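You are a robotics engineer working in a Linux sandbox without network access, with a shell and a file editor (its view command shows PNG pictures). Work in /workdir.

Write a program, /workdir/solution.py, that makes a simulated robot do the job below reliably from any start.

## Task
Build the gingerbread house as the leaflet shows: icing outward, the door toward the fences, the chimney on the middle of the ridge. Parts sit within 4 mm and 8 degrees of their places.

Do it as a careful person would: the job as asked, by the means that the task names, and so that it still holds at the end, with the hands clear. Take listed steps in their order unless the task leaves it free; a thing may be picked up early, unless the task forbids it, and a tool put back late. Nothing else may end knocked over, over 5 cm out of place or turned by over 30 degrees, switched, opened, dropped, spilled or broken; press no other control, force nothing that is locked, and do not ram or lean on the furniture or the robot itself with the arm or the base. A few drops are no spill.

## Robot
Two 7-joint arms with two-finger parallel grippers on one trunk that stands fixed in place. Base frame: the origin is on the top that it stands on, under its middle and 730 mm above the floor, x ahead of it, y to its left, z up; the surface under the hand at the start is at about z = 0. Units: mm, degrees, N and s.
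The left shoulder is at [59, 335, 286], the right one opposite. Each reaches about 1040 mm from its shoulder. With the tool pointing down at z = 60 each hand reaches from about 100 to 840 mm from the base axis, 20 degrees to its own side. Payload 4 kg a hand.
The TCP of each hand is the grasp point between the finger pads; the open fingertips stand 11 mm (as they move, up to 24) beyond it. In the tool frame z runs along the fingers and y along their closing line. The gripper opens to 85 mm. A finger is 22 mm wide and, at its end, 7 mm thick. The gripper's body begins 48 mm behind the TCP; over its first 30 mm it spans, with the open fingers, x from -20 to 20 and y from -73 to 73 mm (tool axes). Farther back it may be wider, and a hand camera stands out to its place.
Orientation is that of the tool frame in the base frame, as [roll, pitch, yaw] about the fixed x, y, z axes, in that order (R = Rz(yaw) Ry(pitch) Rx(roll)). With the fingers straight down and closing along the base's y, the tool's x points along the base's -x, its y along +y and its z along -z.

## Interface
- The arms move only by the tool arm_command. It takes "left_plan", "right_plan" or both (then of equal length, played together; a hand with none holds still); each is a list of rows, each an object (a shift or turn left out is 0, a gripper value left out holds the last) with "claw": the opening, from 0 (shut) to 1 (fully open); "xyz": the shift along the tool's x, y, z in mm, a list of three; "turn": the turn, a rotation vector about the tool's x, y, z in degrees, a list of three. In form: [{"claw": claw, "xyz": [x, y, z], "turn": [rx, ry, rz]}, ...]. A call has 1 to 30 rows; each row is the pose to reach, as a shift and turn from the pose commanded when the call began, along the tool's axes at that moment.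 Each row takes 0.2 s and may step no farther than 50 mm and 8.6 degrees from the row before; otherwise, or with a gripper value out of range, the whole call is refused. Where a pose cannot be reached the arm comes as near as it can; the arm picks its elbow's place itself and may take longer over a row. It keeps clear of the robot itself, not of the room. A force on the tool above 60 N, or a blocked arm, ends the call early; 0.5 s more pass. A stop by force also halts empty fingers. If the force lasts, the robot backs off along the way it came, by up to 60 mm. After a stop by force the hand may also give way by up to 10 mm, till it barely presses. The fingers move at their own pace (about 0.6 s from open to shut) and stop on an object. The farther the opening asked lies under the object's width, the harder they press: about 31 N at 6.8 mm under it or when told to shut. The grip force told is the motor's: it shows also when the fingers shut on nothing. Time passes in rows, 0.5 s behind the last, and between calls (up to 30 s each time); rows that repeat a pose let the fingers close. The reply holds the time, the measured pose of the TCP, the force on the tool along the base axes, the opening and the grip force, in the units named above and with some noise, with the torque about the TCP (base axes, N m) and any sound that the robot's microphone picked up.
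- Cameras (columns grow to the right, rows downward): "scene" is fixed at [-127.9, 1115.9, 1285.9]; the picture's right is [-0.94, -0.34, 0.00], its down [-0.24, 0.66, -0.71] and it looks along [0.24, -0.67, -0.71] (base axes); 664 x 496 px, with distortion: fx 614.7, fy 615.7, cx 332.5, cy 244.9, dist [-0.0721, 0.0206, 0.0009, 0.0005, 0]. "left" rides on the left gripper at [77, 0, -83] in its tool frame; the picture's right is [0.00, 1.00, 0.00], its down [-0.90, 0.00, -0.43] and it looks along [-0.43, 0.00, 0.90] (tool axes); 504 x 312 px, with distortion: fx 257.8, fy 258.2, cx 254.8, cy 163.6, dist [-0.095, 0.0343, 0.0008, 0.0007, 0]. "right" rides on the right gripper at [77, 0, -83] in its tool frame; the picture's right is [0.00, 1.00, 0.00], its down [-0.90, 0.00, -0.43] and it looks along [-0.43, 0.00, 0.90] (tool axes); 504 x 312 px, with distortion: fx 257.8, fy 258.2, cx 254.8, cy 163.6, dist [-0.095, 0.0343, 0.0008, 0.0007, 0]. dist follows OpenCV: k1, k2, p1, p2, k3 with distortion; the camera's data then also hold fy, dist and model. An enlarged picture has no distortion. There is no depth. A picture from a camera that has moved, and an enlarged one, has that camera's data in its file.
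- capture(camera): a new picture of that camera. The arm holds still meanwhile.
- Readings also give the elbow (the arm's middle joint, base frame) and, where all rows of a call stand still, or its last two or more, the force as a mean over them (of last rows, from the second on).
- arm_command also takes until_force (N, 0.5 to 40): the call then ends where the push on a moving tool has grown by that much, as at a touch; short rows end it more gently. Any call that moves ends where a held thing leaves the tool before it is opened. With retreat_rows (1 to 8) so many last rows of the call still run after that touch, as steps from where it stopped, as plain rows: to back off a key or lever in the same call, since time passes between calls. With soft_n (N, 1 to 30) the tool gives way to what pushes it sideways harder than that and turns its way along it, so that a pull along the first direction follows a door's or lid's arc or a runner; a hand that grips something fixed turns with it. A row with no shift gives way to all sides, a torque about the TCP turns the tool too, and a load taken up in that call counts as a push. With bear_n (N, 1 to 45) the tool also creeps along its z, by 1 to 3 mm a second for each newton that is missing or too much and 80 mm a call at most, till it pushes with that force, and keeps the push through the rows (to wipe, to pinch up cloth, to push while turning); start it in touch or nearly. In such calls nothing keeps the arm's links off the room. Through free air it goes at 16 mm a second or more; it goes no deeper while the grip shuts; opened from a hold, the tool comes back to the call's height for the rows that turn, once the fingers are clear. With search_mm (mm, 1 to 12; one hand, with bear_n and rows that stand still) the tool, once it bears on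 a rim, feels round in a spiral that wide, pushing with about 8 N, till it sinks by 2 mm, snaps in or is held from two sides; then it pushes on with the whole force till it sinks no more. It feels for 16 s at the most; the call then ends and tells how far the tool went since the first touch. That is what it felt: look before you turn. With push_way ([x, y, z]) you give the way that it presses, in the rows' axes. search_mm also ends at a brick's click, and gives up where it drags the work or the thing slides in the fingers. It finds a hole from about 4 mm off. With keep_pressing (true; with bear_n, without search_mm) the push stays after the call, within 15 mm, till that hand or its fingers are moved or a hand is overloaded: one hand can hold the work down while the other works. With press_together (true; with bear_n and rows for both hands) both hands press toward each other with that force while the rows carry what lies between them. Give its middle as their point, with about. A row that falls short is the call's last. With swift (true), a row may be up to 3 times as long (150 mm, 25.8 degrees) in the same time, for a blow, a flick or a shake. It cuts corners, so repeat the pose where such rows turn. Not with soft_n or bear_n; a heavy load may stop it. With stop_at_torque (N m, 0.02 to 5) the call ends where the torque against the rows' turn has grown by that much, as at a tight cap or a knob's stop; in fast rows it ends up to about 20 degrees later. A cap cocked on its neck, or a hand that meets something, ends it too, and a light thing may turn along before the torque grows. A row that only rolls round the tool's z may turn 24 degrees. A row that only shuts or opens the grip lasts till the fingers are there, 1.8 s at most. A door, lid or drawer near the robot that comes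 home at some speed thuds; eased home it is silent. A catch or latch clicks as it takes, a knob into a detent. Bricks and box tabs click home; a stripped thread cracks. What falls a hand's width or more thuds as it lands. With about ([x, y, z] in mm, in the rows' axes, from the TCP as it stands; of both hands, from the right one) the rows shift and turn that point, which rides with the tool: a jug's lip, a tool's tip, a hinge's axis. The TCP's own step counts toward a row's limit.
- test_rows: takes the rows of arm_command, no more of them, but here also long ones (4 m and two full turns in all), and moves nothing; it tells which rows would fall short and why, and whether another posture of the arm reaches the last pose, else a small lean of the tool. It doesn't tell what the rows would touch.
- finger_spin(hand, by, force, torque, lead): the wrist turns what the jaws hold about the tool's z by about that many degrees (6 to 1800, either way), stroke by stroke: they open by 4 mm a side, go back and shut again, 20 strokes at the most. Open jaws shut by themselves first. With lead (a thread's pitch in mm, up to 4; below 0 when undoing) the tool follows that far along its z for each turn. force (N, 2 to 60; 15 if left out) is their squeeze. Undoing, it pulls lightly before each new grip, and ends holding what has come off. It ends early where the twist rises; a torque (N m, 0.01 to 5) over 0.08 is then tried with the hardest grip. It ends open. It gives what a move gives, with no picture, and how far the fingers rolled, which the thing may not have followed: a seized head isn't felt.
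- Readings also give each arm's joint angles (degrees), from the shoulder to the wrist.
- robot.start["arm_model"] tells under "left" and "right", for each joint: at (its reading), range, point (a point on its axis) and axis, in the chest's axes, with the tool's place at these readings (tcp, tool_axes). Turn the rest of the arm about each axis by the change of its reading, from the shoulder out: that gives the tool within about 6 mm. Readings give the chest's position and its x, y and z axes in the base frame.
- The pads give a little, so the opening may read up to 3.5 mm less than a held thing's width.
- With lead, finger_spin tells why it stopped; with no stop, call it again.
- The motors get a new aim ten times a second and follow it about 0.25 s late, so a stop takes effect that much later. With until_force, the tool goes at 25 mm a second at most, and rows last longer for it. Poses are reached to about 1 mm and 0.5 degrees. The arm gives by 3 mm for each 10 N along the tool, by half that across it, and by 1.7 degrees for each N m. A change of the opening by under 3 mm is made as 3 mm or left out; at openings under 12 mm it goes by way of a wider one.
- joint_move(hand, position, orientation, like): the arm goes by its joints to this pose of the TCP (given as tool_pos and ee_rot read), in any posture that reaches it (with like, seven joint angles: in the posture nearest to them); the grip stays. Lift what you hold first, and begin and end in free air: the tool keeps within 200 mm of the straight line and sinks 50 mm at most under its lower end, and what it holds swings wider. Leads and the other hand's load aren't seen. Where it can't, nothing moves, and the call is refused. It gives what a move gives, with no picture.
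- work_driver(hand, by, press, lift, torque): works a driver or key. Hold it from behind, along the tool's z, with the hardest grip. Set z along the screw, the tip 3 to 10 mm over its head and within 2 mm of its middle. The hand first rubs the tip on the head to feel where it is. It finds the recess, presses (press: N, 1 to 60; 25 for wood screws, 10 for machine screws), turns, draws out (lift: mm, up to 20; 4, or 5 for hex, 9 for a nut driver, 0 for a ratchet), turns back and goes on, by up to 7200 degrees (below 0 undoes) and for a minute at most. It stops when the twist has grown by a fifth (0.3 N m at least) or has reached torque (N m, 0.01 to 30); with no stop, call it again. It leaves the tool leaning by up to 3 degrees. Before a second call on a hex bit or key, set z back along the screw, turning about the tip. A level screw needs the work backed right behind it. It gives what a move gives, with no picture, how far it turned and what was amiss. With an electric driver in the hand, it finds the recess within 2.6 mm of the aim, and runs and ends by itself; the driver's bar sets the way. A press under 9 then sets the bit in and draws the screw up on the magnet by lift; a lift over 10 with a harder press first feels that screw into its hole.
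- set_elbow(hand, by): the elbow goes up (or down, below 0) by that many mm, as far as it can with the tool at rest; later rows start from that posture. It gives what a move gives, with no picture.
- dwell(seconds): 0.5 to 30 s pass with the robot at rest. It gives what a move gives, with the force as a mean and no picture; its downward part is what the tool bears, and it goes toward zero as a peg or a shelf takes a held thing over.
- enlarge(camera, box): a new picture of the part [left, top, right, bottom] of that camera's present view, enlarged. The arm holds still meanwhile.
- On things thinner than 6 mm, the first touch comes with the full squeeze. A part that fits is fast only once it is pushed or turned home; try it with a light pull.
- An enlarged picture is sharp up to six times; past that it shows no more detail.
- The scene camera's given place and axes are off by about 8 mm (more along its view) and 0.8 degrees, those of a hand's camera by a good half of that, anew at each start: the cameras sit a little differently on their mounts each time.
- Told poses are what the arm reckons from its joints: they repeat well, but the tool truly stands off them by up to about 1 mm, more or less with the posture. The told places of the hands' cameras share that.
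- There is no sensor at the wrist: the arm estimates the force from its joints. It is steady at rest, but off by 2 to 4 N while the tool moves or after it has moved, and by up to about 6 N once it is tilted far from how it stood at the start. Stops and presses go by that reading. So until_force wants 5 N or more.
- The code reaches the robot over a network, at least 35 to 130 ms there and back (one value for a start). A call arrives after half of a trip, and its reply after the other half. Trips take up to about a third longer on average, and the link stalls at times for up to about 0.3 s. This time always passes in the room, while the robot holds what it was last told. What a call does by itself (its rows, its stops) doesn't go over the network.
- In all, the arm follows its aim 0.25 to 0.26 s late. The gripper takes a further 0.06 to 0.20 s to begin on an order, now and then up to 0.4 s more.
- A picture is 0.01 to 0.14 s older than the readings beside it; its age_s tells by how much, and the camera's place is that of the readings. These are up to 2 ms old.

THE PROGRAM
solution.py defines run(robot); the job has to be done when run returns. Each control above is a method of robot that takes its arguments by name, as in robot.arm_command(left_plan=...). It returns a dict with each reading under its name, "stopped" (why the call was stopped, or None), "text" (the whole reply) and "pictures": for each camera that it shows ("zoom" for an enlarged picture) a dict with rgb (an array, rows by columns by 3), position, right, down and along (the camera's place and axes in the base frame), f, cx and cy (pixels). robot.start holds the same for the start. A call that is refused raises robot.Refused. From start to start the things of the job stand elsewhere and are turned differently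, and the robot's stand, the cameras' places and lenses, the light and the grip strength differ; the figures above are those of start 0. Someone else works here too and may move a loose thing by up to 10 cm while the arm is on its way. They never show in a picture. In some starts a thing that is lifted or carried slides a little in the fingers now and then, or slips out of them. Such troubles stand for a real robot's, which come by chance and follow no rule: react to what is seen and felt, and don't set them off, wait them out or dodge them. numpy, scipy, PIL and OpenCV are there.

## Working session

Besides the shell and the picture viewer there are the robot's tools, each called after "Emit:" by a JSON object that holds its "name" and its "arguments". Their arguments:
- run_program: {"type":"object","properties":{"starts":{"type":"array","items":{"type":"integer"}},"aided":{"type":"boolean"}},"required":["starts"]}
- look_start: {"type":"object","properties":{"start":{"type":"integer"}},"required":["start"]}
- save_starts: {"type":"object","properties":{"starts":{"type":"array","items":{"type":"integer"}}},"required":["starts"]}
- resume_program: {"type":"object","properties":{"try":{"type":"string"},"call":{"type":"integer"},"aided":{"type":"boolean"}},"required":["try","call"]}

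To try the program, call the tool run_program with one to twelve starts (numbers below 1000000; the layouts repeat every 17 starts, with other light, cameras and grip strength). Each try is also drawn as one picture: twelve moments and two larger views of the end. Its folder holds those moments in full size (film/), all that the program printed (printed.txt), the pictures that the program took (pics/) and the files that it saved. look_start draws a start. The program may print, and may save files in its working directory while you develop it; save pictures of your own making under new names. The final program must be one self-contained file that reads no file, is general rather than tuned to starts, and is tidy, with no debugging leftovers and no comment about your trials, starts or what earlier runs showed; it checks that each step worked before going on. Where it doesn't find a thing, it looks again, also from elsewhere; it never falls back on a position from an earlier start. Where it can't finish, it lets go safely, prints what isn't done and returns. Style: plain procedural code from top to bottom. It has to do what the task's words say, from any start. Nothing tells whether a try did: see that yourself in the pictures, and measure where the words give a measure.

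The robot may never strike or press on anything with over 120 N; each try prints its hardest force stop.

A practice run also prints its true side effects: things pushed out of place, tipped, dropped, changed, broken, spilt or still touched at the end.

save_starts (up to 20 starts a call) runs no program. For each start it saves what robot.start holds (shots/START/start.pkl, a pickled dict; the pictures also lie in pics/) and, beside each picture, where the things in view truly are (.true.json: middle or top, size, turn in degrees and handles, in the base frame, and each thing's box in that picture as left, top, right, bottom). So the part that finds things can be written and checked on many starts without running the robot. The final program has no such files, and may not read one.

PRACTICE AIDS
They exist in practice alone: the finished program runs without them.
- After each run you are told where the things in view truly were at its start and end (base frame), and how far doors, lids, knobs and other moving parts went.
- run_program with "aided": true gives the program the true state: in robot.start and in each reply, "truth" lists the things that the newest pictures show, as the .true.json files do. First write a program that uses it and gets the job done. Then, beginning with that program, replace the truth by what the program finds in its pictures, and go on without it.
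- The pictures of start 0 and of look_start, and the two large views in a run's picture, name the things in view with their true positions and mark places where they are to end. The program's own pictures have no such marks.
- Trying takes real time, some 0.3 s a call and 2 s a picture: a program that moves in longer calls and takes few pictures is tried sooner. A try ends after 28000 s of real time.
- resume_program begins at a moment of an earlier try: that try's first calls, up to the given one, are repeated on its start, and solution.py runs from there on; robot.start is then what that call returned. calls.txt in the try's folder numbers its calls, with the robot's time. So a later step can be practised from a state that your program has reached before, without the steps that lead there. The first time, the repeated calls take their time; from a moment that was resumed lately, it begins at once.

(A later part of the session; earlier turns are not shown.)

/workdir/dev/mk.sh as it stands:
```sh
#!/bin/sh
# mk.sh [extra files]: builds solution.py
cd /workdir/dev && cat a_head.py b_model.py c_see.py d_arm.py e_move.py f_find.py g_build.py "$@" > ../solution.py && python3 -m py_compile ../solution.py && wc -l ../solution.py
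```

Emit:
{"name": "run_program", "arguments": {"starts": [4000,4001,4002,4003,4004,4005,4006,4007,4008,4009,4010,4011]}}

```text
start 4000: the program ran to its end; ended at 927 s after 530 calls; force stops 0; side effects: none; picture: runs/050_start4000/film.png
truly, at the start (base frame, mm): door gable middle [420.0, 240.0, 76.0], turned -90.0 degrees; window gable middle [422.0, -300.0, 76.0], turned -90.0 degrees; gingerbread wall middle [362.0, 230.0, 49.0], turned -90.0 degrees; gingerbread wall middle [362.0, -290.0, 49.0], turned -90.0 degrees; gingerbread fir middle [307.0, 290.0, 53.0], turned -90.0 degrees; gingerbread fir middle [307.0, -350.0, 53.0], turned -90.0 degrees; gingerbread fence middle [307.0, 180.0, 32.0], turned -90.0 degrees; gingerbread fence middle [307.0, -240.0, 32.0], turned -90.0 degrees; gingerbread roof middle [162.0, 184.0, 25.0], turned 9.0 degrees; gingerbread roof middle [217.0, -265.0, 25.0], turned 0.0 degrees; gingerbread chimney middle [132.0, 284.0, 17.0], turned -135.0 degrees; candy lamp middle [217.0, -385.0, 50.0], turned -90.0 degrees; gingerbread leaflet middle [596.0, 60.0, 133.0], turned -91.0 degrees; red t-shirt middle [619.0, -317.0, 31.0], its own corners (two of the hem, then the upper outer ends) [[596.0, -346.0, 1.0], [604.0, -283.0, 1.0], [595.0, -230.0, 1.0], [657.0, -356.0, 1.0]], the middle of its top edge [631.0, -295.0, 58.0], 20% lying open; slotted base middle [282.0, -30.0, 23.0], turned -90.0 degrees; pastry board middle [307.0, -30.0, 13.0], turned -90.0 degrees
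truly, at the end (base frame, mm): door gable middle [265.0, -30.0, 84.0], turned -90.0 degrees; window gable middle [367.0, -30.0, 84.0], turned 90.0 degrees; gingerbread wall middle [317.0, 27.0, 57.0], turned 180.0 degrees; gingerbread wall middle [317.0, -87.0, 57.0], turned 0.0 degrees; gingerbread fir middle [232.0, 68.0, 61.0], turned -90.0 degrees; gingerbread fir middle [232.0, -129.0, 61.0], turned -90.0 degrees; gingerbread fence middle [195.0, 25.0, 40.0], turned -90.0 degrees; gingerbread fence middle [195.0, -85.0, 40.0], turned 90.0 degrees; gingerbread roof middle [317.0, 14.0, 127.0], turned -90.0 degrees; gingerbread roof middle [317.0, -74.0, 127.0], turned 90.0 degrees; gingerbread chimney middle [317.0, -30.0, 170.0], turned 90.0 degrees; candy lamp middle [229.0, 10.0, 58.0], turned 61.0 degrees; spider plant middle [540.0, 636.0, 376.0], turned -90.0 degrees
truly, parts that move: top right linen drawer slides from 0 (shut) to 304 (open) mm: 0 at the start, 0 to 0 on the way, 0 at the end
The house is built.

start 4001: the program ran to its end; ended at 850 s after 513 calls; force stops 0; side effects: none; picture: runs/050_start4001/film.png
truly, at the start (base frame, mm): door gable middle [470.0, 240.0, 76.0], turned -90.0 degrees; window gable middle [472.0, -300.0, 76.0], turned -90.0 degrees; gingerbread wall middle [412.0, 230.0, 49.0], turned -90.0 degrees; gingerbread wall middle [412.0, -290.0, 49.0], turned -90.0 degrees; gingerbread fir middle [357.0, 290.0, 53.0], turned -90.0 degrees; gingerbread fir middle [357.0, -350.0, 53.0], turned -90.0 degrees; gingerbread fence middle [357.0, 180.0, 32.0], turned -90.0 degrees; gingerbread fence middle [357.0, -240.0, 32.0], turned -90.0 degrees; gingerbread roof middle [267.0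, 205.0, 25.0], turned 0.0 degrees; gingerbread roof middle [212.0, -259.0, 25.0], turned -172.0 degrees; gingerbread chimney middle [302.0, 321.0, 36.0], turned -66.0 degrees; candy lamp middle [267.0, -385.0, 50.0], turned -90.0 degrees; gingerbread leaflet middle [637.0, 102.0, 133.0], turned -96.0 degrees; slotted base middle [332.0, -30.0, 23.0], turned -90.0 degrees; pastry board middle [357.0, -30.0, 13.0], turned -90.0 degrees; red t-shirt middle [669.0, -317.0, 31.0], its own corners (two of the hem, then the upper outer ends) [[646.0, -346.0, 1.0], [654.0, -283.0, 1.0], [645.0, -230.0, 1.0], [707.0, -356.0, 1.0]], the middle of its top edge [681.0, -295.0, 58.0], 20% lying open
truly, at the end (base frame, mm): door gable middle [315.0, -30.0, 84.0], turned -90.0 degrees; window gable middle [417.0, -30.0, 84.0], turned 90.0 degrees; gingerbread wall middle [367.0, 26.0, 57.0], turned 180.0 degrees; gingerbread wall middle [367.0, -86.0, 57.0], turned 0.0 degrees; gingerbread fir middle [282.0, 68.0, 61.0], turned -90.0 degrees; gingerbread fir middle [282.0, -128.0, 61.0], turned -90.0 degrees; gingerbread fence middle [245.0, 25.0, 40.0], turned -90.0 degrees; gingerbread fence middle [245.0, -85.0, 40.0], turned -90.0 degrees; gingerbread roof middle [368.0, 14.0, 127.0], turned -90.0 degrees; gingerbread roof middle [367.0, -74.0, 127.0], turned 90.0 degrees; gingerbread chimney middle [367.0, -31.0, 170.0], turned -90.0 degrees; candy lamp middle [279.0, 10.0, 58.0], turned 28.0 degrees; spider plant middle [590.0, 636.0, 376.0], turned -90.0 degrees
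truly, parts that move: top right linen drawer slides from 0 (shut) to 304 (open) mm: 0 at the start, 0 to 0 on the way, 0 at the end
The house is built.

start 4002: the program ran to its end; ended at 825 s after 521 calls; force stops 0; side effects: none; picture: runs/050_start4002/film.png
truly, at the start (base frame, mm): door gable middle [470.0, 240.0, 76.0], turned -90.0 degrees; window gable middle [472.0, -300.0, 76.0], turned -90.0 degrees; gingerbread wall middle [412.0, 230.0, 49.0], turned -90.0 degrees; gingerbread wall middle [412.0, -290.0, 49.0], turned -90.0 degrees; gingerbread fir middle [357.0, 290.0, 53.0], turned -90.0 degrees; gingerbread fir middle [357.0, -350.0, 53.0], turned -90.0 degrees; gingerbread fence middle [357.0, 180.0, 32.0], turned -90.0 degrees; gingerbread fence middle [357.0, -240.0, 32.0], turned -90.0 degrees; gingerbread roof middle [214.0, 216.0, 25.0], turned 130.0 degrees; gingerbread roof middle [246.0, -250.0, 25.0], turned 118.0 degrees; gingerbread chimney middle [253.0, 351.0, 36.0], turned -168.0 degrees; slotted base middle [332.0, -30.0, 23.0], turned -90.0 degrees; red t-shirt middle [669.0, -317.0, 31.0], its own corners (two of the hem, then the upper outer ends) [[646.0, -346.0, 1.0], [654.0, -283.0, 1.0], [645.0, -230.0, 4.0], [707.0, -356.0, 1.0]], the middle of its top edge [681.0, -296.0, 58.0], 19% lying open; pastry board middle [357.0, -30.0, 13.0], turned -90.0 degrees; gingerbread leaflet middle [661.0, -37.0, 133.0], turned -87.0 degrees; folded blue t-shirt middle [633.0, -564.0, 31.0], turned -90.0 degrees
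truly, at the end (base frame, mm): door gable middle [315.0, -29.0, 84.0], turned -90.0 degrees; window gable middle [417.0, -29.0, 84.0], turned 90.0 degrees; gingerbread wall middle [367.0, 26.0, 57.0], turned 180.0 degrees; gingerbread wall middle [367.0, -87.0, 57.0], turned 0.0 degrees; gingerbread fir middle [282.0, 68.0, 61.0], turned -89.0 degrees; gingerbread fir middle [282.0, -129.0, 61.0], turned -89.0 degrees; gingerbread fence middle [245.0, 25.0, 40.0], turned -90.0 degrees; gingerbread fence middle [245.0, -85.0, 40.0], turned -90.0 degrees; gingerbread roof middle [366.0, 15.0, 127.0], turned 90.0 degrees; gingerbread roof middle [367.0, -73.0, 127.0], turned 90.0 degrees; gingerbread chimney middle [367.0, -29.0, 170.0], turned 90.0 degrees; candy lamp middle [279.0, 10.0, 58.0], turned 30.0 degrees
truly, parts that move: top right linen drawer slides from 0 (shut) to 304 (open) mm: 0 at the start, 0 to 0 on the way, 0 at the end
The house is built.

start 4003: the program ran to its end; ended at 840 s after 516 calls; force stops 0; side effects: none; picture: runs/050_start4003/film.png
truly, at the start (base frame, mm): door gable middle [470.0, 240.0, 76.0], turned -90.0 degrees; window gable middle [472.0, -300.0, 76.0], turned -90.0 degrees; gingerbread wall middle [412.0, 230.0, 49.0], turned -90.0 degrees; gingerbread wall middle [412.0, -290.0, 49.0], turned -90.0 degrees; gingerbread fir middle [357.0, 290.0, 53.0], turned -90.0 degrees; gingerbread fir middle [357.0, -350.0, 53.0], turned -90.0 degrees; gingerbread fence middle [357.0, 180.0, 32.0], turned -90.0 degrees; gingerbread fence middle [357.0, -240.0, 32.0], turned -90.0 degrees; gingerbread roof middle [261.0, 239.0, 25.0], turned -87.0 degrees; gingerbread roof middle [252.0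, -262.0, 25.0], turned -166.0 degrees; gingerbread chimney middle [224.0, 150.0, 36.0], turned -95.0 degrees; candy lamp middle [267.0, -385.0, 50.0], turned -90.0 degrees; gingerbread leaflet middle [650.0, 56.0, 133.0], turned -97.0 degrees; slotted base middle [332.0, -30.0, 23.0], turned -90.0 degrees; red t-shirt middle [669.0, -317.0, 31.0], its own corners (two of the hem, then the upper outer ends) [[646.0, -346.0, 1.0], [654.0, -283.0, 1.0], [645.0, -230.0, 1.0], [707.0, -356.0, 1.0]], the middle of its top edge [681.0, -295.0, 58.0], 20% lying open; pastry board middle [357.0, -30.0, 13.0], turned -90.0 degrees
truly, at the end (base frame, mm): door gable middle [315.0, -30.0, 84.0], turned -90.0 degrees; window gable middle [417.0, -29.0, 84.0], turned 90.0 degrees; gingerbread wall middle [367.0, 26.0, 57.0], turned 180.0 degrees; gingerbread wall middle [367.0, -87.0, 57.0], turned 0.0 degrees; gingerbread fir middle [282.0, 68.0, 61.0], turned -90.0 degrees; gingerbread fir middle [282.0, -128.0, 61.0], turned -90.0 degrees; gingerbread fence middle [245.0, 25.0, 40.0], turned -90.0 degrees; gingerbread fence middle [245.0, -85.0, 40.0], turned -90.0 degrees; gingerbread roof middle [367.0, 14.0, 127.0], turned -90.0 degrees; gingerbread roof middle [366.0, -74.0, 127.0], turned -90.0 degrees; gingerbread chimney middle [367.0, -30.0, 170.0], turned -90.0 degrees; candy lamp middle [279.0, 10.0, 58.0], turned 28.0 degrees; spider plant middle [590.0, 636.0, 376.0], turned -90.0 degrees
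truly, parts that move: top right linen drawer slides from 0 (shut) to 304 (open) mm: 0 at the start, 0 to 0 on the way, 0 at the end
The house is built.

start 4004: the program ran to its end; ended at 854 s after 527 calls; force stops 0; side effects: none; picture: runs/050_start4004/film.png
truly, at the start (base frame, mm): door gable middle [470.0, 240.0, 76.0], turned -90.0 degrees; window gable middle [472.0, -300.0, 76.0], turned -90.0 degrees; gingerbread wall middle [412.0, 230.0, 49.0], turned -90.0 degrees; gingerbread wall middle [412.0, -290.0, 49.0], turned -90.0 degrees; gingerbread fir middle [357.0, 290.0, 53.0], turned -90.0 degrees; gingerbread fir middle [357.0, -350.0, 53.0], turned -90.0 degrees; gingerbread fence middle [357.0, 180.0, 32.0], turned -90.0 degrees; gingerbread fence middle [357.0, -240.0, 32.0], turned -90.0 degrees; gingerbread roof middle [214.0, 225.0, 25.0], turned 90.0 degrees; gingerbread roof middle [267.0, -265.0, 25.0], turned 0.0 degrees; gingerbread chimney middle [398.0, 353.0, 36.0], turned 156.0 degrees; candy lamp middle [267.0, -385.0, 50.0], turned -90.0 degrees; gingerbread leaflet middle [632.0, 108.0, 133.0], turned -87.0 degrees; red t-shirt middle [669.0, -317.0, 31.0], its own corners (two of the hem, then the upper outer ends) [[646.0, -346.0, 1.0], [654.0, -283.0, 1.0], [645.0, -230.0, 1.0], [707.0, -356.0, 1.0]], the middle of its top edge [681.0, -295.0, 58.0], 20% lying open; slotted base middle [332.0, -30.0, 23.0], turned -90.0 degrees; pastry board middle [357.0, -30.0, 13.0], turned -90.0 degrees
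truly, at the end (base frame, mm): door gable middle [315.0, -30.0, 84.0], turned -90.0 degrees; window gable middle [417.0, -30.0, 84.0], turned 90.0 degrees; gingerbread wall middle [368.0, 26.0, 57.0], turned 180.0 degrees; gingerbread wall middle [368.0, -87.0, 57.0], turned 0.0 degrees; gingerbread fir middle [282.0, 68.0, 61.0], turned -89.0 degrees; gingerbread fir middle [282.0, -128.0, 61.0], turned -89.0 degrees; gingerbread fence middle [245.0, 25.0, 40.0], turned -90.0 degrees; gingerbread fence middle [245.0, -85.0, 40.0], turned -90.0 degrees; gingerbread roof middle [366.0, 14.0, 127.0], turned 90.0 degrees; gingerbread roof middle [367.0, -74.0, 127.0], turned 90.0 degrees; gingerbread chimney middle [368.0, -30.0, 170.0], turned 90.0 degrees; candy lamp middle [279.0, 10.0, 58.0], turned 30.0 degrees; spider plant middle [590.0, 636.0, 376.0], turned -90.0 degrees
truly, parts that move: top right linen drawer slides from 0 (shut) to 304 (open) mm: 0 at the start, 0 to 0 on the way, 0 at the end
The house is built.

start 4005: the program ran to its end; ended at 911 s after 585 calls; force stops 0; side effects: none; picture: runs/050_start4005/film.png
truly, at the start (base frame, mm): door gable middle [470.0, 240.0, 76.0], turned -90.0 degrees; window gable middle [472.0, -300.0, 76.0], turned -90.0 degrees; gingerbread wall middle [412.0, 230.0, 49.0], turned -90.0 degrees; gingerbread wall middle [412.0, -290.0, 49.0], turned -90.0 degrees; gingerbread fir middle [357.0, 290.0, 53.0], turned -90.0 degrees; gingerbread fir middle [357.0, -350.0, 53.0], turned -90.0 degrees; gingerbread fence middle [357.0, 180.0, 32.0], turned -90.0 degrees; gingerbread fence middle [357.0, -240.0, 32.0], turned -90.0 degrees; gingerbread roof middle [197.0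, 199.0, 23.0], turned -123.0 degrees; gingerbread roof middle [198.0, -254.0, 23.0], turned -22.0 degrees; gingerbread chimney middle [172.0, 368.0, 17.0], turned -20.0 degrees; candy lamp middle [267.0, -385.0, 50.0], turned -90.0 degrees; gingerbread leaflet middle [654.0, 37.0, 133.0], turned -93.0 degrees; slotted base middle [332.0, -30.0, 23.0], turned -90.0 degrees; pastry board middle [357.0, -30.0, 13.0], turned -90.0 degrees; red t-shirt middle [669.0, -317.0, 31.0], its own corners (two of the hem, then the upper outer ends) [[646.0, -346.0, 1.0], [654.0, -283.0, 1.0], [645.0, -230.0, 1.0], [707.0, -356.0, 1.0]], the middle of its top edge [681.0, -295.0, 58.0], 20% lying open
truly, at the end (base frame, mm): door gable middle [315.0, -29.0, 84.0], turned -90.0 degrees; window gable middle [417.0, -30.0, 84.0], turned 90.0 degrees; gingerbread wall middle [367.0, 26.0, 57.0], turned 180.0 degrees; gingerbread wall middle [368.0, -86.0, 57.0], turned 0.0 degrees; gingerbread fir middle [282.0, 69.0, 61.0], turned -90.0 degrees; gingerbread fir middle [282.0, -128.0, 61.0], turned -89.0 degrees; gingerbread fence middle [245.0, 25.0, 40.0], turned -90.0 degrees; gingerbread fence middle [245.0, -84.0, 40.0], turned -90.0 degrees; gingerbread roof middle [366.0, 15.0, 127.0], turned -90.0 degrees; gingerbread roof middle [368.0, -74.0, 127.0], turned 90.0 degrees; gingerbread chimney middle [367.0, -29.0, 170.0], turned -90.0 degrees; candy lamp middle [279.0, 10.0, 58.0], turned 30.0 degrees; spider plant middle [590.0, 636.0, 376.0], turned -90.0 degrees
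truly, parts that move: top right linen drawer slides from 0 (shut) to 304 (open) mm: 0 at the start, 0 to 0 on the way, 0 at the end
The house is built.

start 4006: the program ran to its end; ended at 802 s after 505 calls; force stops 0; side effects: none; picture: runs/050_start4006/film.png
truly, at the start (base frame, mm): door gable middle [420.0, 290.0, 76.0], turned -90.0 degrees; window gable middle [422.0, -250.0, 76.0], turned -90.0 degrees; gingerbread wall middle [362.0, 280.0, 49.0], turned -90.0 degrees; gingerbread wall middle [362.0, -240.0, 49.0], turned -90.0 degrees; gingerbread fir middle [307.0, 340.0, 53.0], turned -90.0 degrees; gingerbread fir middle [307.0, -300.0, 53.0], turned -90.0 degrees; gingerbread fence middle [307.0, 230.0, 32.0], turned -90.0 degrees; gingerbread fence middle [307.0, -190.0, 32.0], turned -90.0 degrees; gingerbread roof middle [237.0, 382.0, 25.0], turned -7.0 degrees; gingerbread roof middle [217.0, -215.0, 25.0], turned 0.0 degrees; gingerbread chimney middle [355.0, 419.0, 36.0], turned -160.0 degrees; candy lamp middle [217.0, -335.0, 50.0], turned -90.0 degrees; gingerbread leaflet middle [568.0, 71.0, 133.0], turned -91.0 degrees; red t-shirt middle [619.0, -267.0, 31.0], its own corners (two of the hem, then the upper outer ends) [[596.0, -296.0, 1.0], [604.0, -233.0, 1.0], [595.0, -180.0, 1.0], [657.0, -306.0, 1.0]], the middle of its top edge [631.0, -245.0, 58.0], 20% lying open; slotted base middle [282.0, 20.0, 23.0], turned -90.0 degrees; pastry board middle [307.0, 20.0, 13.0], turned -90.0 degrees
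truly, at the end (base frame, mm): door gable middle [265.0, 20.0, 84.0], turned -90.0 degrees; window gable middle [367.0, 20.0, 84.0], turned 90.0 degrees; gingerbread wall middle [317.0, -36.0, 57.0], turned 0.0 degrees; gingerbread fir middle [232.0, 117.0, 61.0], turned -90.0 degrees; gingerbread fir middle [232.0, -78.0, 61.0], turned -90.0 degrees; gingerbread fence middle [195.0, 75.0, 40.0], turned -90.0 degrees; gingerbread fence middle [195.0, -35.0, 40.0], turned -90.0 degrees; gingerbread roof middle [316.0, 64.0, 127.0], turned -90.0 degrees; gingerbread roof middle [317.0, -24.0, 127.0], turned 90.0 degrees; gingerbread chimney middle [317.0, 20.0, 170.0], turned 90.0 degrees; candy lamp middle [229.0, 60.0, 58.0], turned 90.0 degrees; spider plant middle [540.0, 686.0, 376.0], turned -90.0 degrees
truly, parts that move: top right linen drawer slides from 0 (shut) to 304 (open) mm: 0 at the start, 0 to 0 on the way, 0 at the end
The house is built.

start 4007: the program ran to its end; ended at 871 s after 566 calls; force stops 0; side effects: none; picture: runs/050_start4007/film.png
truly, at the start (base frame, mm): door gable middle [470.0, 240.0, 76.0], turned -90.0 degrees; window gable middle [472.0, -300.0, 76.0], turned -90.0 degrees; gingerbread wall middle [412.0, 230.0, 49.0], turned -90.0 degrees; gingerbread wall middle [412.0, -290.0, 49.0], turned -90.0 degrees; gingerbread fir middle [357.0, 290.0, 53.0], turned -90.0 degrees; gingerbread fir middle [357.0, -350.0, 53.0], turned -90.0 degrees; gingerbread fence middle [357.0, 180.0, 32.0], turned -90.0 degrees; gingerbread fence middle [357.0, -240.0, 32.0], turned -90.0 degrees; gingerbread roof middle [248.0, 216.0, 25.0], turned 74.0 degrees; gingerbread roof middle [232.0, -312.0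, 25.0], turned -88.0 degrees; gingerbread chimney middle [429.0, 323.0, 36.0], turned -132.0 degrees; gingerbread leaflet middle [666.0, 17.0, 133.0], turned -91.0 degrees; red t-shirt middle [669.0, -317.0, 31.0], its own corners (two of the hem, then the upper outer ends) [[646.0, -346.0, 1.0], [654.0, -283.0, 1.0], [645.0, -230.0, 1.0], [707.0, -356.0, 1.0]], the middle of its top edge [681.0, -295.0, 58.0], 20% lying open; slotted base middle [332.0, -30.0, 23.0], turned -90.0 degrees; pastry board middle [357.0, -30.0, 13.0], turned -90.0 degrees; folded blue t-shirt middle [658.0, -566.0, 31.0], turned -91.0 degrees
truly, at the end (base frame, mm): door gable middle [315.0, -30.0, 84.0], turned -90.0 degrees; window gable middle [417.0, -30.0, 84.0], turned 90.0 degrees; gingerbread wall middle [368.0, 26.0, 57.0], turned 180.0 degrees; gingerbread wall middle [368.0, -87.0, 57.0], turned 0.0 degrees; gingerbread fir middle [282.0, 68.0, 61.0], turned -90.0 degrees; gingerbread fir middle [282.0, -128.0, 61.0], turned -90.0 degrees; gingerbread fence middle [245.0, 25.0, 40.0], turned -90.0 degrees; gingerbread fence middle [245.0, -85.0, 40.0], turned -90.0 degrees; gingerbread roof middle [367.0, 14.0, 127.0], turned 90.0 degrees; gingerbread roof middle [367.0, -74.0, 127.0], turned -90.0 degrees; gingerbread chimney middle [367.0, -30.0, 170.0], turned 90.0 degrees; candy lamp middle [279.0, 10.0, 58.0], turned 30.0 degrees; spider plant middle [590.0, 636.0, 376.0], turned -90.0 degrees
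truly, parts that move: top right linen drawer slides from 0 (shut) to 304 (open) mm: 0 at the start, 0 to 0 on the way, 0 at the end; high right linen drawer slides from 0 (shut) to 304 (open) mm: 0 at the start, 0 to 0 on the way, 0 at the end
The house is built.

start 4008: the program ran to its end; ended at 825 s after 528 calls; force stops 0; side effects: none; picture: runs/050_start4008/film.png
truly, at the start (base frame, mm): door gable middle [470.0, 240.0, 76.0], turned -90.0 degrees; window gable middle [472.0, -300.0, 76.0], turned -90.0 degrees; gingerbread wall middle [412.0, 230.0, 49.0], turned -90.0 degrees; gingerbread wall middle [412.0, -290.0, 49.0], turned -90.0 degrees; gingerbread fir middle [357.0, 290.0, 53.0], turned -90.0 degrees; gingerbread fir middle [357.0, -350.0, 53.0], turned -90.0 degrees; gingerbread fence middle [357.0, 180.0, 32.0], turned -90.0 degrees; gingerbread fence middle [357.0, -240.0, 32.0], turned -90.0 degrees; gingerbread roof middle [222.0, 261.0, 25.0], turned 51.0 degrees; gingerbread roof middle [247.0, -300.0, 25.0], turned -90.0 degrees; gingerbread chimney middle [414.0, 359.0, 36.0], turned 122.0 degrees; candy lamp middle [267.0, -385.0, 50.0], turned -90.0 degrees; gingerbread leaflet middle [618.0, 5.0, 133.0], turned -91.0 degrees; slotted base middle [332.0, -30.0, 23.0], turned -90.0 degrees; pastry board middle [357.0, -30.0, 13.0], turned -90.0 degrees; red t-shirt middle [669.0, -317.0, 31.0], its own corners (two of the hem, then the upper outer ends) [[646.0, -346.0, 1.0], [654.0, -283.0, 1.0], [645.0, -230.0, 1.0], [707.0, -356.0, 1.0]], the middle of its top edge [681.0, -295.0, 58.0], 20% lying open
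truly, at the end (base frame, mm): door gable middle [315.0, -30.0, 84.0], turned -90.0 degrees; window gable middle [417.0, -30.0, 84.0], turned 90.0 degrees; gingerbread wall middle [366.0, 26.0, 57.0], turned 180.0 degrees; gingerbread wall middle [367.0, -87.0, 57.0], turned 0.0 degrees; gingerbread fir middle [282.0, 68.0, 61.0], turned -90.0 degrees; gingerbread fir middle [282.0, -127.0, 61.0], turned -91.0 degrees; gingerbread fence middle [245.0, 25.0, 40.0], turned -90.0 degrees; gingerbread fence middle [245.0, -85.0, 40.0], turned -90.0 degrees; gingerbread roof middle [367.0, 14.0, 127.0], turned 90.0 degrees; gingerbread roof middle [367.0, -74.0, 127.0], turned -90.0 degrees; gingerbread chimney middle [367.0, -30.0, 170.0], turned 90.0 degrees; candy lamp middle [279.0, 10.0, 58.0], turned 32.0 degrees; spider plant middle [590.0, 636.0, 376.0], turned -90.0 degrees
truly, parts that move: top right linen drawer slides from 0 (shut) to 304 (open) mm: 0 at the start, 0 to 0 on the way, 0 at the end
The house is built.

start 4009: the program ran to its end; ended at 846 s after 640 calls; force stops 0; side effects: none; picture: runs/050_start4009/film.png
truly, at the start (base frame, mm): door gable middle [420.0, 290.0, 76.0], turned -90.0 degrees; window gable middle [422.0, -250.0, 76.0], turned -90.0 degrees; gingerbread wall middle [362.0, 280.0, 49.0], turned -90.0 degrees; gingerbread wall middle [362.0, -240.0, 49.0], turned -90.0 degrees; gingerbread fir middle [307.0, 340.0, 53.0], turned -90.0 degrees; gingerbread fir middle [307.0, -300.0, 53.0], turned -90.0 degrees; gingerbread fence middle [307.0, 230.0, 32.0], turned -90.0 degrees; gingerbread fence middle [307.0, -190.0, 32.0], turned -90.0 degrees; gingerbread roof middle [221.0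, 323.0, 25.0], turned -172.0 degrees; gingerbread roof middle [201.0, -249.0, 25.0], turned 106.0 degrees; gingerbread chimney middle [368.0, 409.0, 36.0], turned -64.0 degrees; candy lamp middle [217.0, -335.0, 50.0], turned -90.0 degrees; red t-shirt middle [619.0, -267.0, 31.0], its own corners (two of the hem, then the upper outer ends) [[596.0, -296.0, 1.0], [604.0, -233.0, 1.0], [595.0, -180.0, 4.0], [657.0, -306.0, 1.0]], the middle of its top edge [631.0, -246.0, 58.0], 19% lying open; gingerbread leaflet middle [580.0, 10.0, 133.0], turned -88.0 degrees; folded blue t-shirt middle [602.0, -495.0, 31.0], turned -85.0 degrees; slotted base middle [282.0, 20.0, 23.0], turned -90.0 degrees
truly, at the end (base frame, mm): door gable middle [267.0, 20.0, 84.0], turned -90.0 degrees; window gable middle [367.0, 20.0, 84.0], turned 90.0 degrees; gingerbread wall middle [318.0, -36.0, 57.0], turned 0.0 degrees; gingerbread fir middle [307.0, -300.0, 53.0], turned -90.0 degrees; gingerbread fence middle [307.0, 230.0, 32.0], turned -90.0 degrees; gingerbread fence middle [307.0, -190.0, 32.0], turned -90.0 degrees; gingerbread roof middle [318.0, 64.0, 127.0], turned 90.0 degrees; gingerbread roof middle [317.0, -24.0, 127.0], turned 90.0 degrees; candy lamp middle [217.0, -335.0, 50.0], turned -90.0 degrees; spider plant middle [540.0, 686.0, 376.0], turned -90.0 degrees
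truly, parts that move: top right linen drawer slides from 0 (shut) to 304 (open) mm: 0 at the start, 0 to 0 on the way, 0 at the end
right fir: it does not go in
right fir: there is no way to set it down
right fir: it does not go in
right fir: there is no way to set it down
right fir: there is no room to set it down
right fir: there is no way to set it down
right fir: there is no room to set it down
right fir: there is no way to set it down
giving up at the right fir
Not done: right fir, lamp, left fence, right fence

start 4010: the program ran to its end; ended at 888 s after 539 calls; force stops 0; side effects: none; picture: runs/050_start4010/film.png
truly, at the start (base frame, mm): door gable middle [470.0, 240.0, 76.0], turned -90.0 degrees; window gable middle [472.0, -300.0, 76.0], turned -90.0 degrees; gingerbread wall middle [412.0, 230.0, 49.0], turned -90.0 degrees; gingerbread wall middle [412.0, -290.0, 49.0], turned -90.0 degrees; gingerbread fir middle [357.0, 290.0, 53.0], turned -90.0 degrees; gingerbread fir middle [357.0, -350.0, 53.0], turned -90.0 degrees; gingerbread fence middle [357.0, 180.0, 32.0], turned -90.0 degrees; gingerbread fence middle [357.0, -240.0, 32.0], turned -90.0 degrees; gingerbread roof middle [222.0, 196.0, 25.0], turned -81.0 degrees; gingerbread roof middle [267.0, -265.0, 25.0], turned 0.0 degrees; gingerbread chimney middle [231.0, 357.0, 36.0], turned 103.0 degrees; red t-shirt middle [669.0, -317.0, 31.0], its own corners (two of the hem, then the upper outer ends) [[646.0, -346.0, 1.0], [654.0, -283.0, 1.0], [645.0, -230.0, 1.0], [707.0, -356.0, 1.0]], the middle of its top edge [681.0, -295.0, 58.0], 20% lying open; slotted base middle [332.0, -30.0, 23.0], turned -90.0 degrees; pastry board middle [357.0,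 -30.0, 13.0], turned -90.0 degrees; gingerbread leaflet middle [632.0, 83.0, 133.0], turned -96.0 degrees; folded blue t-shirt middle [654.0, -538.0, 31.0], turned -93.0 degrees
truly, at the end (base frame, mm): door gable middle [315.0, -30.0, 84.0], turned -90.0 degrees; window gable middle [417.0, -31.0, 84.0], turned 90.0 degrees; gingerbread wall middle [367.0, 26.0, 57.0], turned 180.0 degrees; gingerbread wall middle [368.0, -86.0, 57.0], turned 0.0 degrees; gingerbread fir middle [282.0, 69.0, 61.0], turned -90.0 degrees; gingerbread fir middle [282.0, -128.0, 61.0], turned -91.0 degrees; gingerbread fence middle [245.0, 25.0, 40.0], turned -90.0 degrees; gingerbread fence middle [245.0, -85.0, 40.0], turned -90.0 degrees; gingerbread roof middle [367.0, 14.0, 127.0], turned -91.0 degrees; gingerbread roof middle [366.0, -74.0, 127.0], turned 89.0 degrees; gingerbread chimney middle [367.0, -30.0, 170.0], turned 89.0 degrees; candy lamp middle [279.0, 10.0, 58.0], turned 31.0 degrees
truly, parts that move: top right linen drawer slides from 0 (shut) to 304 (open) mm: 0 at the start, 0 to 0 on the way, 0 at the end
The house is built.

start 4011: the program ran to its end; ended at 882 s after 538 calls; force stops 0; side effects: none; picture: runs/050_start4011/film.png
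truly, at the start (base frame, mm): door gable middle [470.0, 290.0, 76.0], turned -90.0 degrees; window gable middle [472.0, -250.0, 76.0], turned -90.0 degrees; gingerbread wall middle [412.0, 280.0, 49.0], turned -90.0 degrees; gingerbread wall middle [412.0, -240.0, 49.0], turned -90.0 degrees; gingerbread fir middle [357.0, 340.0, 53.0], turned -90.0 degrees; gingerbread fir middle [357.0, -300.0, 53.0], turned -90.0 degrees; gingerbread fence middle [357.0, 230.0, 32.0], turned -90.0 degrees; gingerbread fence middle [357.0, -190.0, 32.0], turned -90.0 degrees; gingerbread roof middle [237.0, 287.0, 25.0], turned 40.0 degrees; gingerbread roof middle [204.0, -209.0, 24.0], turned 168.0 degrees; gingerbread chimney middle [185.0, 427.0, 17.0], turned 155.0 degrees; candy lamp middle [267.0, -335.0, 50.0], turned -90.0 degrees; gingerbread leaflet middle [642.0, 61.0, 133.0], turned -81.0 degrees; slotted base middle [332.0, 20.0, 23.0], turned -90.0 degrees; pastry board middle [357.0, 20.0, 13.0], turned -90.0 degrees; red t-shirt middle [669.0, -267.0, 31.0], its own corners (two of the hem, then the upper outer ends) [[646.0, -296.0, 1.0], [654.0, -232.0, 1.0], [645.0, -180.0, 1.0], [707.0, -306.0, 1.0]], the middle of its top edge [681.0, -245.0, 58.0], 20% lying open
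truly, at the end (base frame, mm): door gable middle [315.0, 20.0, 84.0], turned -90.0 degrees; window gable middle [417.0, 20.0, 84.0], turned 90.0 degrees; gingerbread wall middle [367.0, 76.0, 57.0], turned 180.0 degrees; gingerbread wall middle [367.0, -36.0, 57.0], turned 0.0 degrees; gingerbread fir middle [282.0, 118.0, 61.0], turned -90.0 degrees; gingerbread fir middle [282.0, -78.0, 61.0], turned -90.0 degrees; gingerbread fence middle [245.0, 75.0, 40.0], turned -90.0 degrees; gingerbread fence middle [245.0, -35.0, 40.0], turned -90.0 degrees; gingerbread roof middle [368.0, 64.0, 127.0], turned 90.0 degrees; gingerbread roof middle [367.0, -24.0, 127.0], turned 90.0 degrees; gingerbread chimney middle [367.0, 20.0, 170.0], turned 90.0 degrees; spider plant middle [590.0, 686.0, 376.0], turned -90.0 degrees
truly, parts that move: top right linen drawer slides from 0 (shut) to 304 (open) mm: 0 at the start, 0 to 0 on the way, 0 at the end
The house is built.
```

View /workdir/runs/050_start4009/film.png

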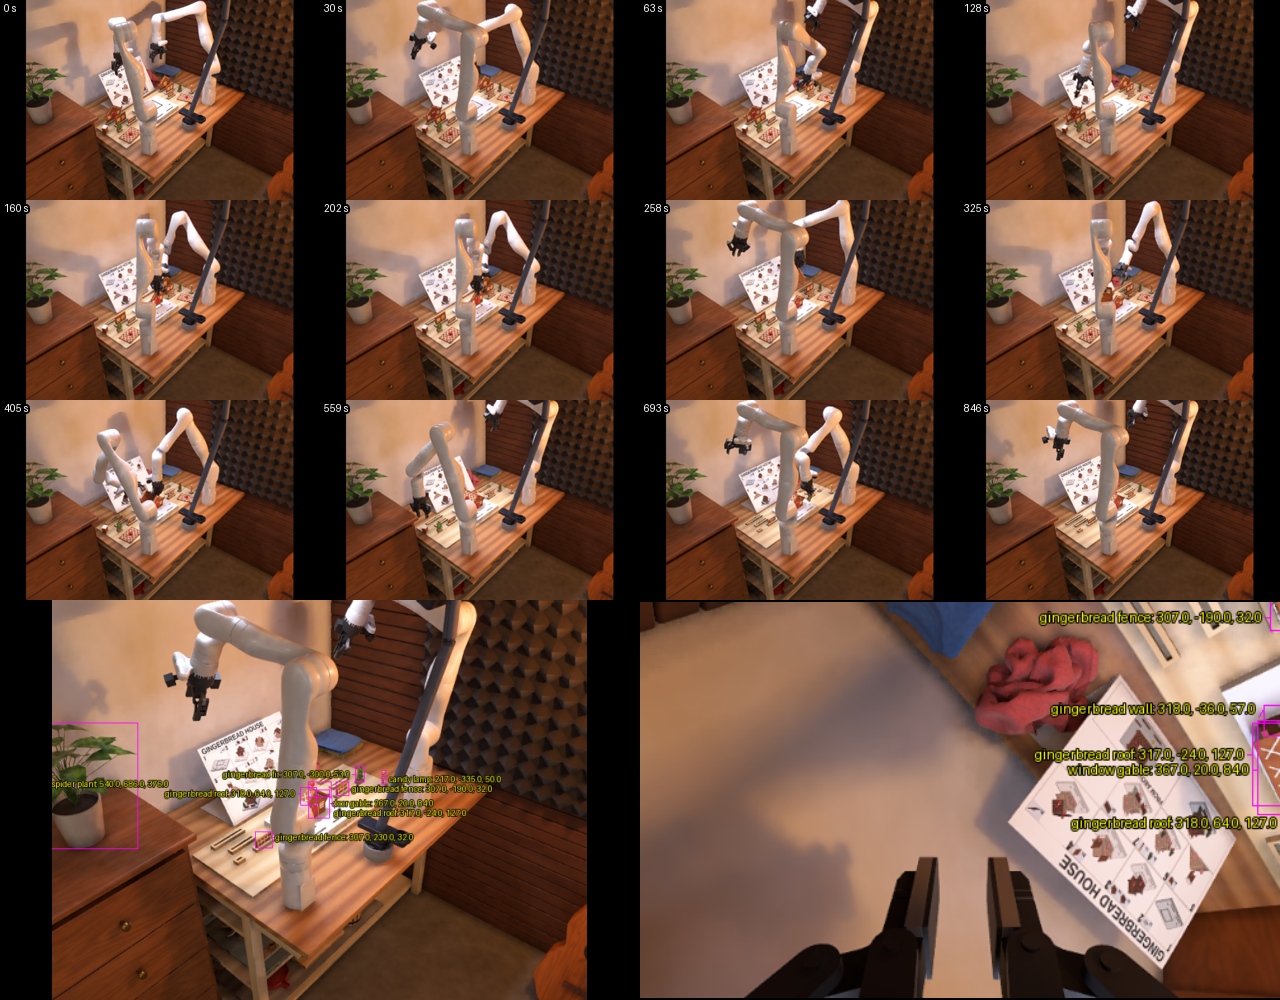

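```bash
cd /workdir && ls runs/050_start4009/pics | grep png | wc -l; cat dev/pmap.py | head -20; sed -n 375,470p runs/050_start4009/calls.txt | awk '{printf "%s:%s ", $1, substr($4,1,3)}'
```

```text
301
import sys,glob
d=f'/workdir/runs/{sys.argv[1]}'
calls=[l.split() for l in open(d+'/calls.txt')]
pc=[c for c in calls if c[-1] in('enlarge','capture')]
P=[p.split('/')[-1][:-4] for p in sorted(glob.glob(d+'/pics/*.png'))]
print(len(pc),len(P),P[:6])
import json
P=[p for p in P if not p.startswith('000')]
for c,p in zip(pc,P):
    if int(sys.argv[2])<=int(p[:3])<=int(sys.argv[3]): print(p,'call',c[0],c[1],end=' | ')
375:enl 376:arm 377:arm 378:joi 379:joi 380:enl 381:enl 382:arm 383:arm 384:enl 385:enl 386:arm 387:enl 388:enl 389:arm 390:arm 391:arm 392:enl 393:enl 394:joi 395:arm 396:joi 397:joi 398:enl 399:joi 400:enl 401:arm 402:joi 403:joi 404:enl 405:arm 406:arm 407:enl 408:arm 409:arm 410:arm 411:arm 412:joi 413:joi 414:joi 415:enl 416:enl 417:arm 418:arm 419:enl 420:enl 421:arm 422:enl 423:enl 424:arm 425:enl 426:enl 427:arm 428:arm 429:arm 430:enl 431:enl 432:joi 433:joi 434:joi 435:enl 436:joi 437:enl 438:arm 439:joi 440:joi 441:joi 442:enl 443:arm 444:arm 445:enl 446:arm 447:arm 448:arm 449:arm 450:arm 451:arm 452:arm 453:arm 454:arm 455:joi 456:joi 457:arm 458:joi 459:joi 460:enl 461:enl 462:arm 463:arm 464:enl 465:enl 466:arm 467:enl 468:enl 469:arm 470:enl 
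```

```bash
cd /workdir && python3 dev/pmap.py 050_start4009 176 200 | cut -c1-1200; python3 - <<'E'
import glob, cv2, numpy as np
P=[p for p in sorted(glob.glob('/workdir/runs/050_start4009/pics/*.png')) if not p.split('/')[-1].startswith('000')]
calls=[l.split() for l in open('/workdir/runs/050_start4009/calls.txt')]
pc=[int(c[0]) for c in calls if c[-1] in('enlarge','capture')]
ims=[]
for c,p in zip(pc,P):
    if 442<=c<=492:
        im=cv2.resize(cv2.imread(p),(300,260)); cv2.putText(im,str(c),(4,16),0,.6,(0,255,0),2); ims.append(im)
ims=ims[:20]; ims+=[ims[0]*0]*(-len(ims)%5)
cv2.imwrite('/tmp/m.png',np.vstack([np.hstack(ims[i:i+5]) for i in range(0,len(ims),5)]))
E
```

```text
298 301 ['000_left', '000_right', '000_scene', '003_left', '004_right', '008_left']
178_zoom call 152 269.5 | 179_right call 153 269.6 | 183_zoom call 156 272.6 | 184_right call 157 272.7 | 186_zoom call 159 273.7 | 187_right call 160 273.8 | 189_zoom call 162 275.4 | 190_right call 163 275.6 | 192_zoom call 165 277.4 | 193_right call 166 277.5 | 197_zoom call 170 282.8 | 198_zoom call 171 282.9 | 
```

View /tmp/m.png

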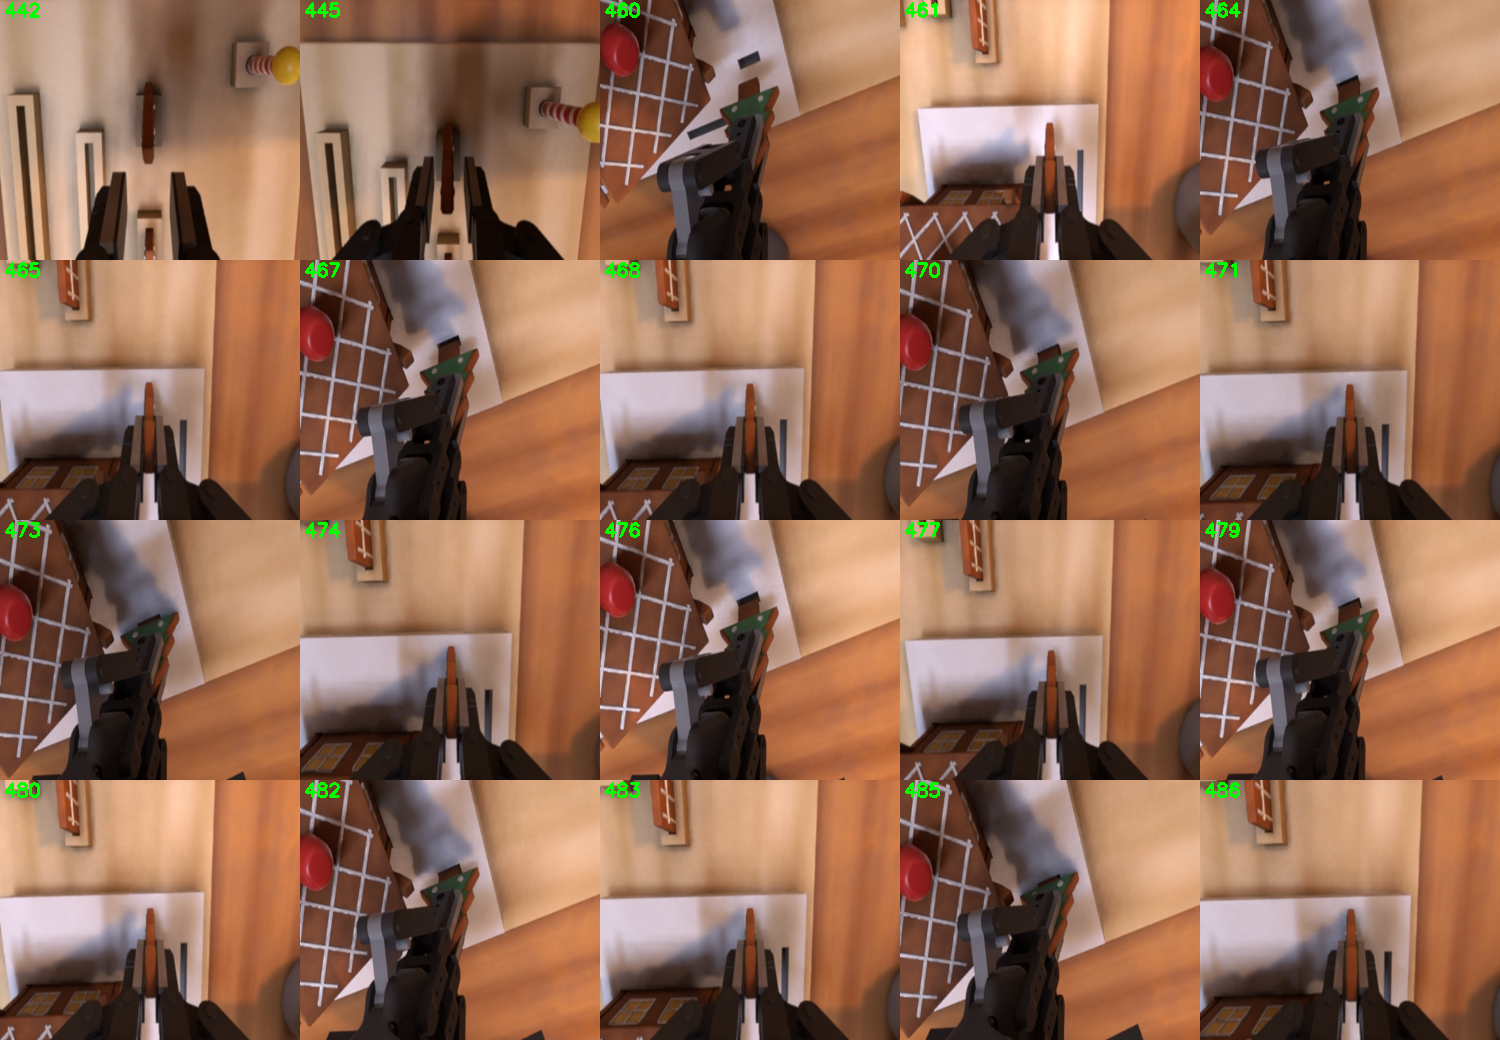

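```bash
cd /workdir && dev/mk.sh z_log.py
```

```text
1940 ../solution.py
```

Emit:
{"name": "run_program", "arguments": {"starts": [4009], "aided": true}}

```text
start 4009: the program ran to its end; ended at 1430 s after 976 calls; force stops 0; side effects: none; picture: runs/051_start4009/film.png
truly, at the start (base frame, mm): door gable middle [420.0, 290.0, 76.0], turned -90.0 degrees; window gable middle [422.0, -250.0, 76.0], turned -90.0 degrees; gingerbread wall middle [362.0, 280.0, 49.0], turned -90.0 degrees; gingerbread wall middle [362.0, -240.0, 49.0], turned -90.0 degrees; gingerbread fir middle [307.0, 340.0, 53.0], turned -90.0 degrees; gingerbread fir middle [307.0, -300.0, 53.0], turned -90.0 degrees; gingerbread fence middle [307.0, 230.0, 32.0], turned -90.0 degrees; gingerbread fence middle [307.0, -190.0, 32.0], turned -90.0 degrees; gingerbread roof middle [221.0, 323.0, 25.0], turned -172.0 degrees; gingerbread roof middle [201.0, -249.0, 25.0], turned 106.0 degrees; gingerbread chimney middle [368.0, 409.0, 36.0], turned -64.0 degrees; candy lamp middle [217.0, -335.0, 50.0], turned -90.0 degrees; red t-shirt middle [619.0, -267.0, 31.0], its own corners (two of the hem, then the upper outer ends) [[596.0, -296.0, 1.0], [604.0, -233.0, 1.0], [595.0, -180.0, 4.0], [657.0, -306.0, 1.0]], the middle of its top edge [631.0, -246.0, 58.0], 19% lying open; gingerbread leaflet middle [580.0, 10.0, 133.0], turned -88.0 degrees; folded blue t-shirt middle [602.0, -495.0, 31.0], turned -85.0 degrees; slotted base middle [282.0, 20.0, 23.0], turned -90.0 degrees
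truly, at the end (base frame, mm): door gable middle [276.0, 9.0, 91.0], turned -86.0 degrees; window gable middle [379.0, 21.0, 84.0], turned 94.0 degrees; gingerbread wall middle [323.0, 74.0, 57.0], turned -176.0 degrees; gingerbread wall middle [331.0, -39.0, 57.0], turned 4.0 degrees; gingerbread fir middle [234.0, 109.0, 61.0], turned -85.0 degrees; gingerbread fir middle [248.0, -86.0, 61.0], turned -86.0 degrees; gingerbread fence middle [307.0, 230.0, 32.0], turned -90.0 degrees; gingerbread fence middle [307.0, -190.0, 32.0], turned -90.0 degrees; gingerbread roof middle [306.0, 140.0, 64.0], turned -6.0 degrees; gingerbread roof middle [391.0, -123.0, 45.0], turned 1.0 degrees; gingerbread chimney middle [384.0, 279.0, 36.0], turned 135.0 degrees; candy lamp middle [217.0, -335.0, 50.0], turned -90.0 degrees; spider plant middle [540.0, 686.0, 376.0], turned -90.0 degrees
truly, parts that move: top right linen drawer slides from 0 (shut) to 304 (open) mm: 0 at the start, 0 to 0 on the way, 0 at the end
right fir: it slipped out of the fingers
right fir: it is nowhere to be seen
right fir: it is nowhere to be seen
right fir: it is nowhere to be seen
right fir: it is nowhere to be seen
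right fir: the fingers missed it
right fir: it does not go in
right fir: it does not go in
giving up at the right fir
Not done: right fir, lamp, left fence, right fence
```

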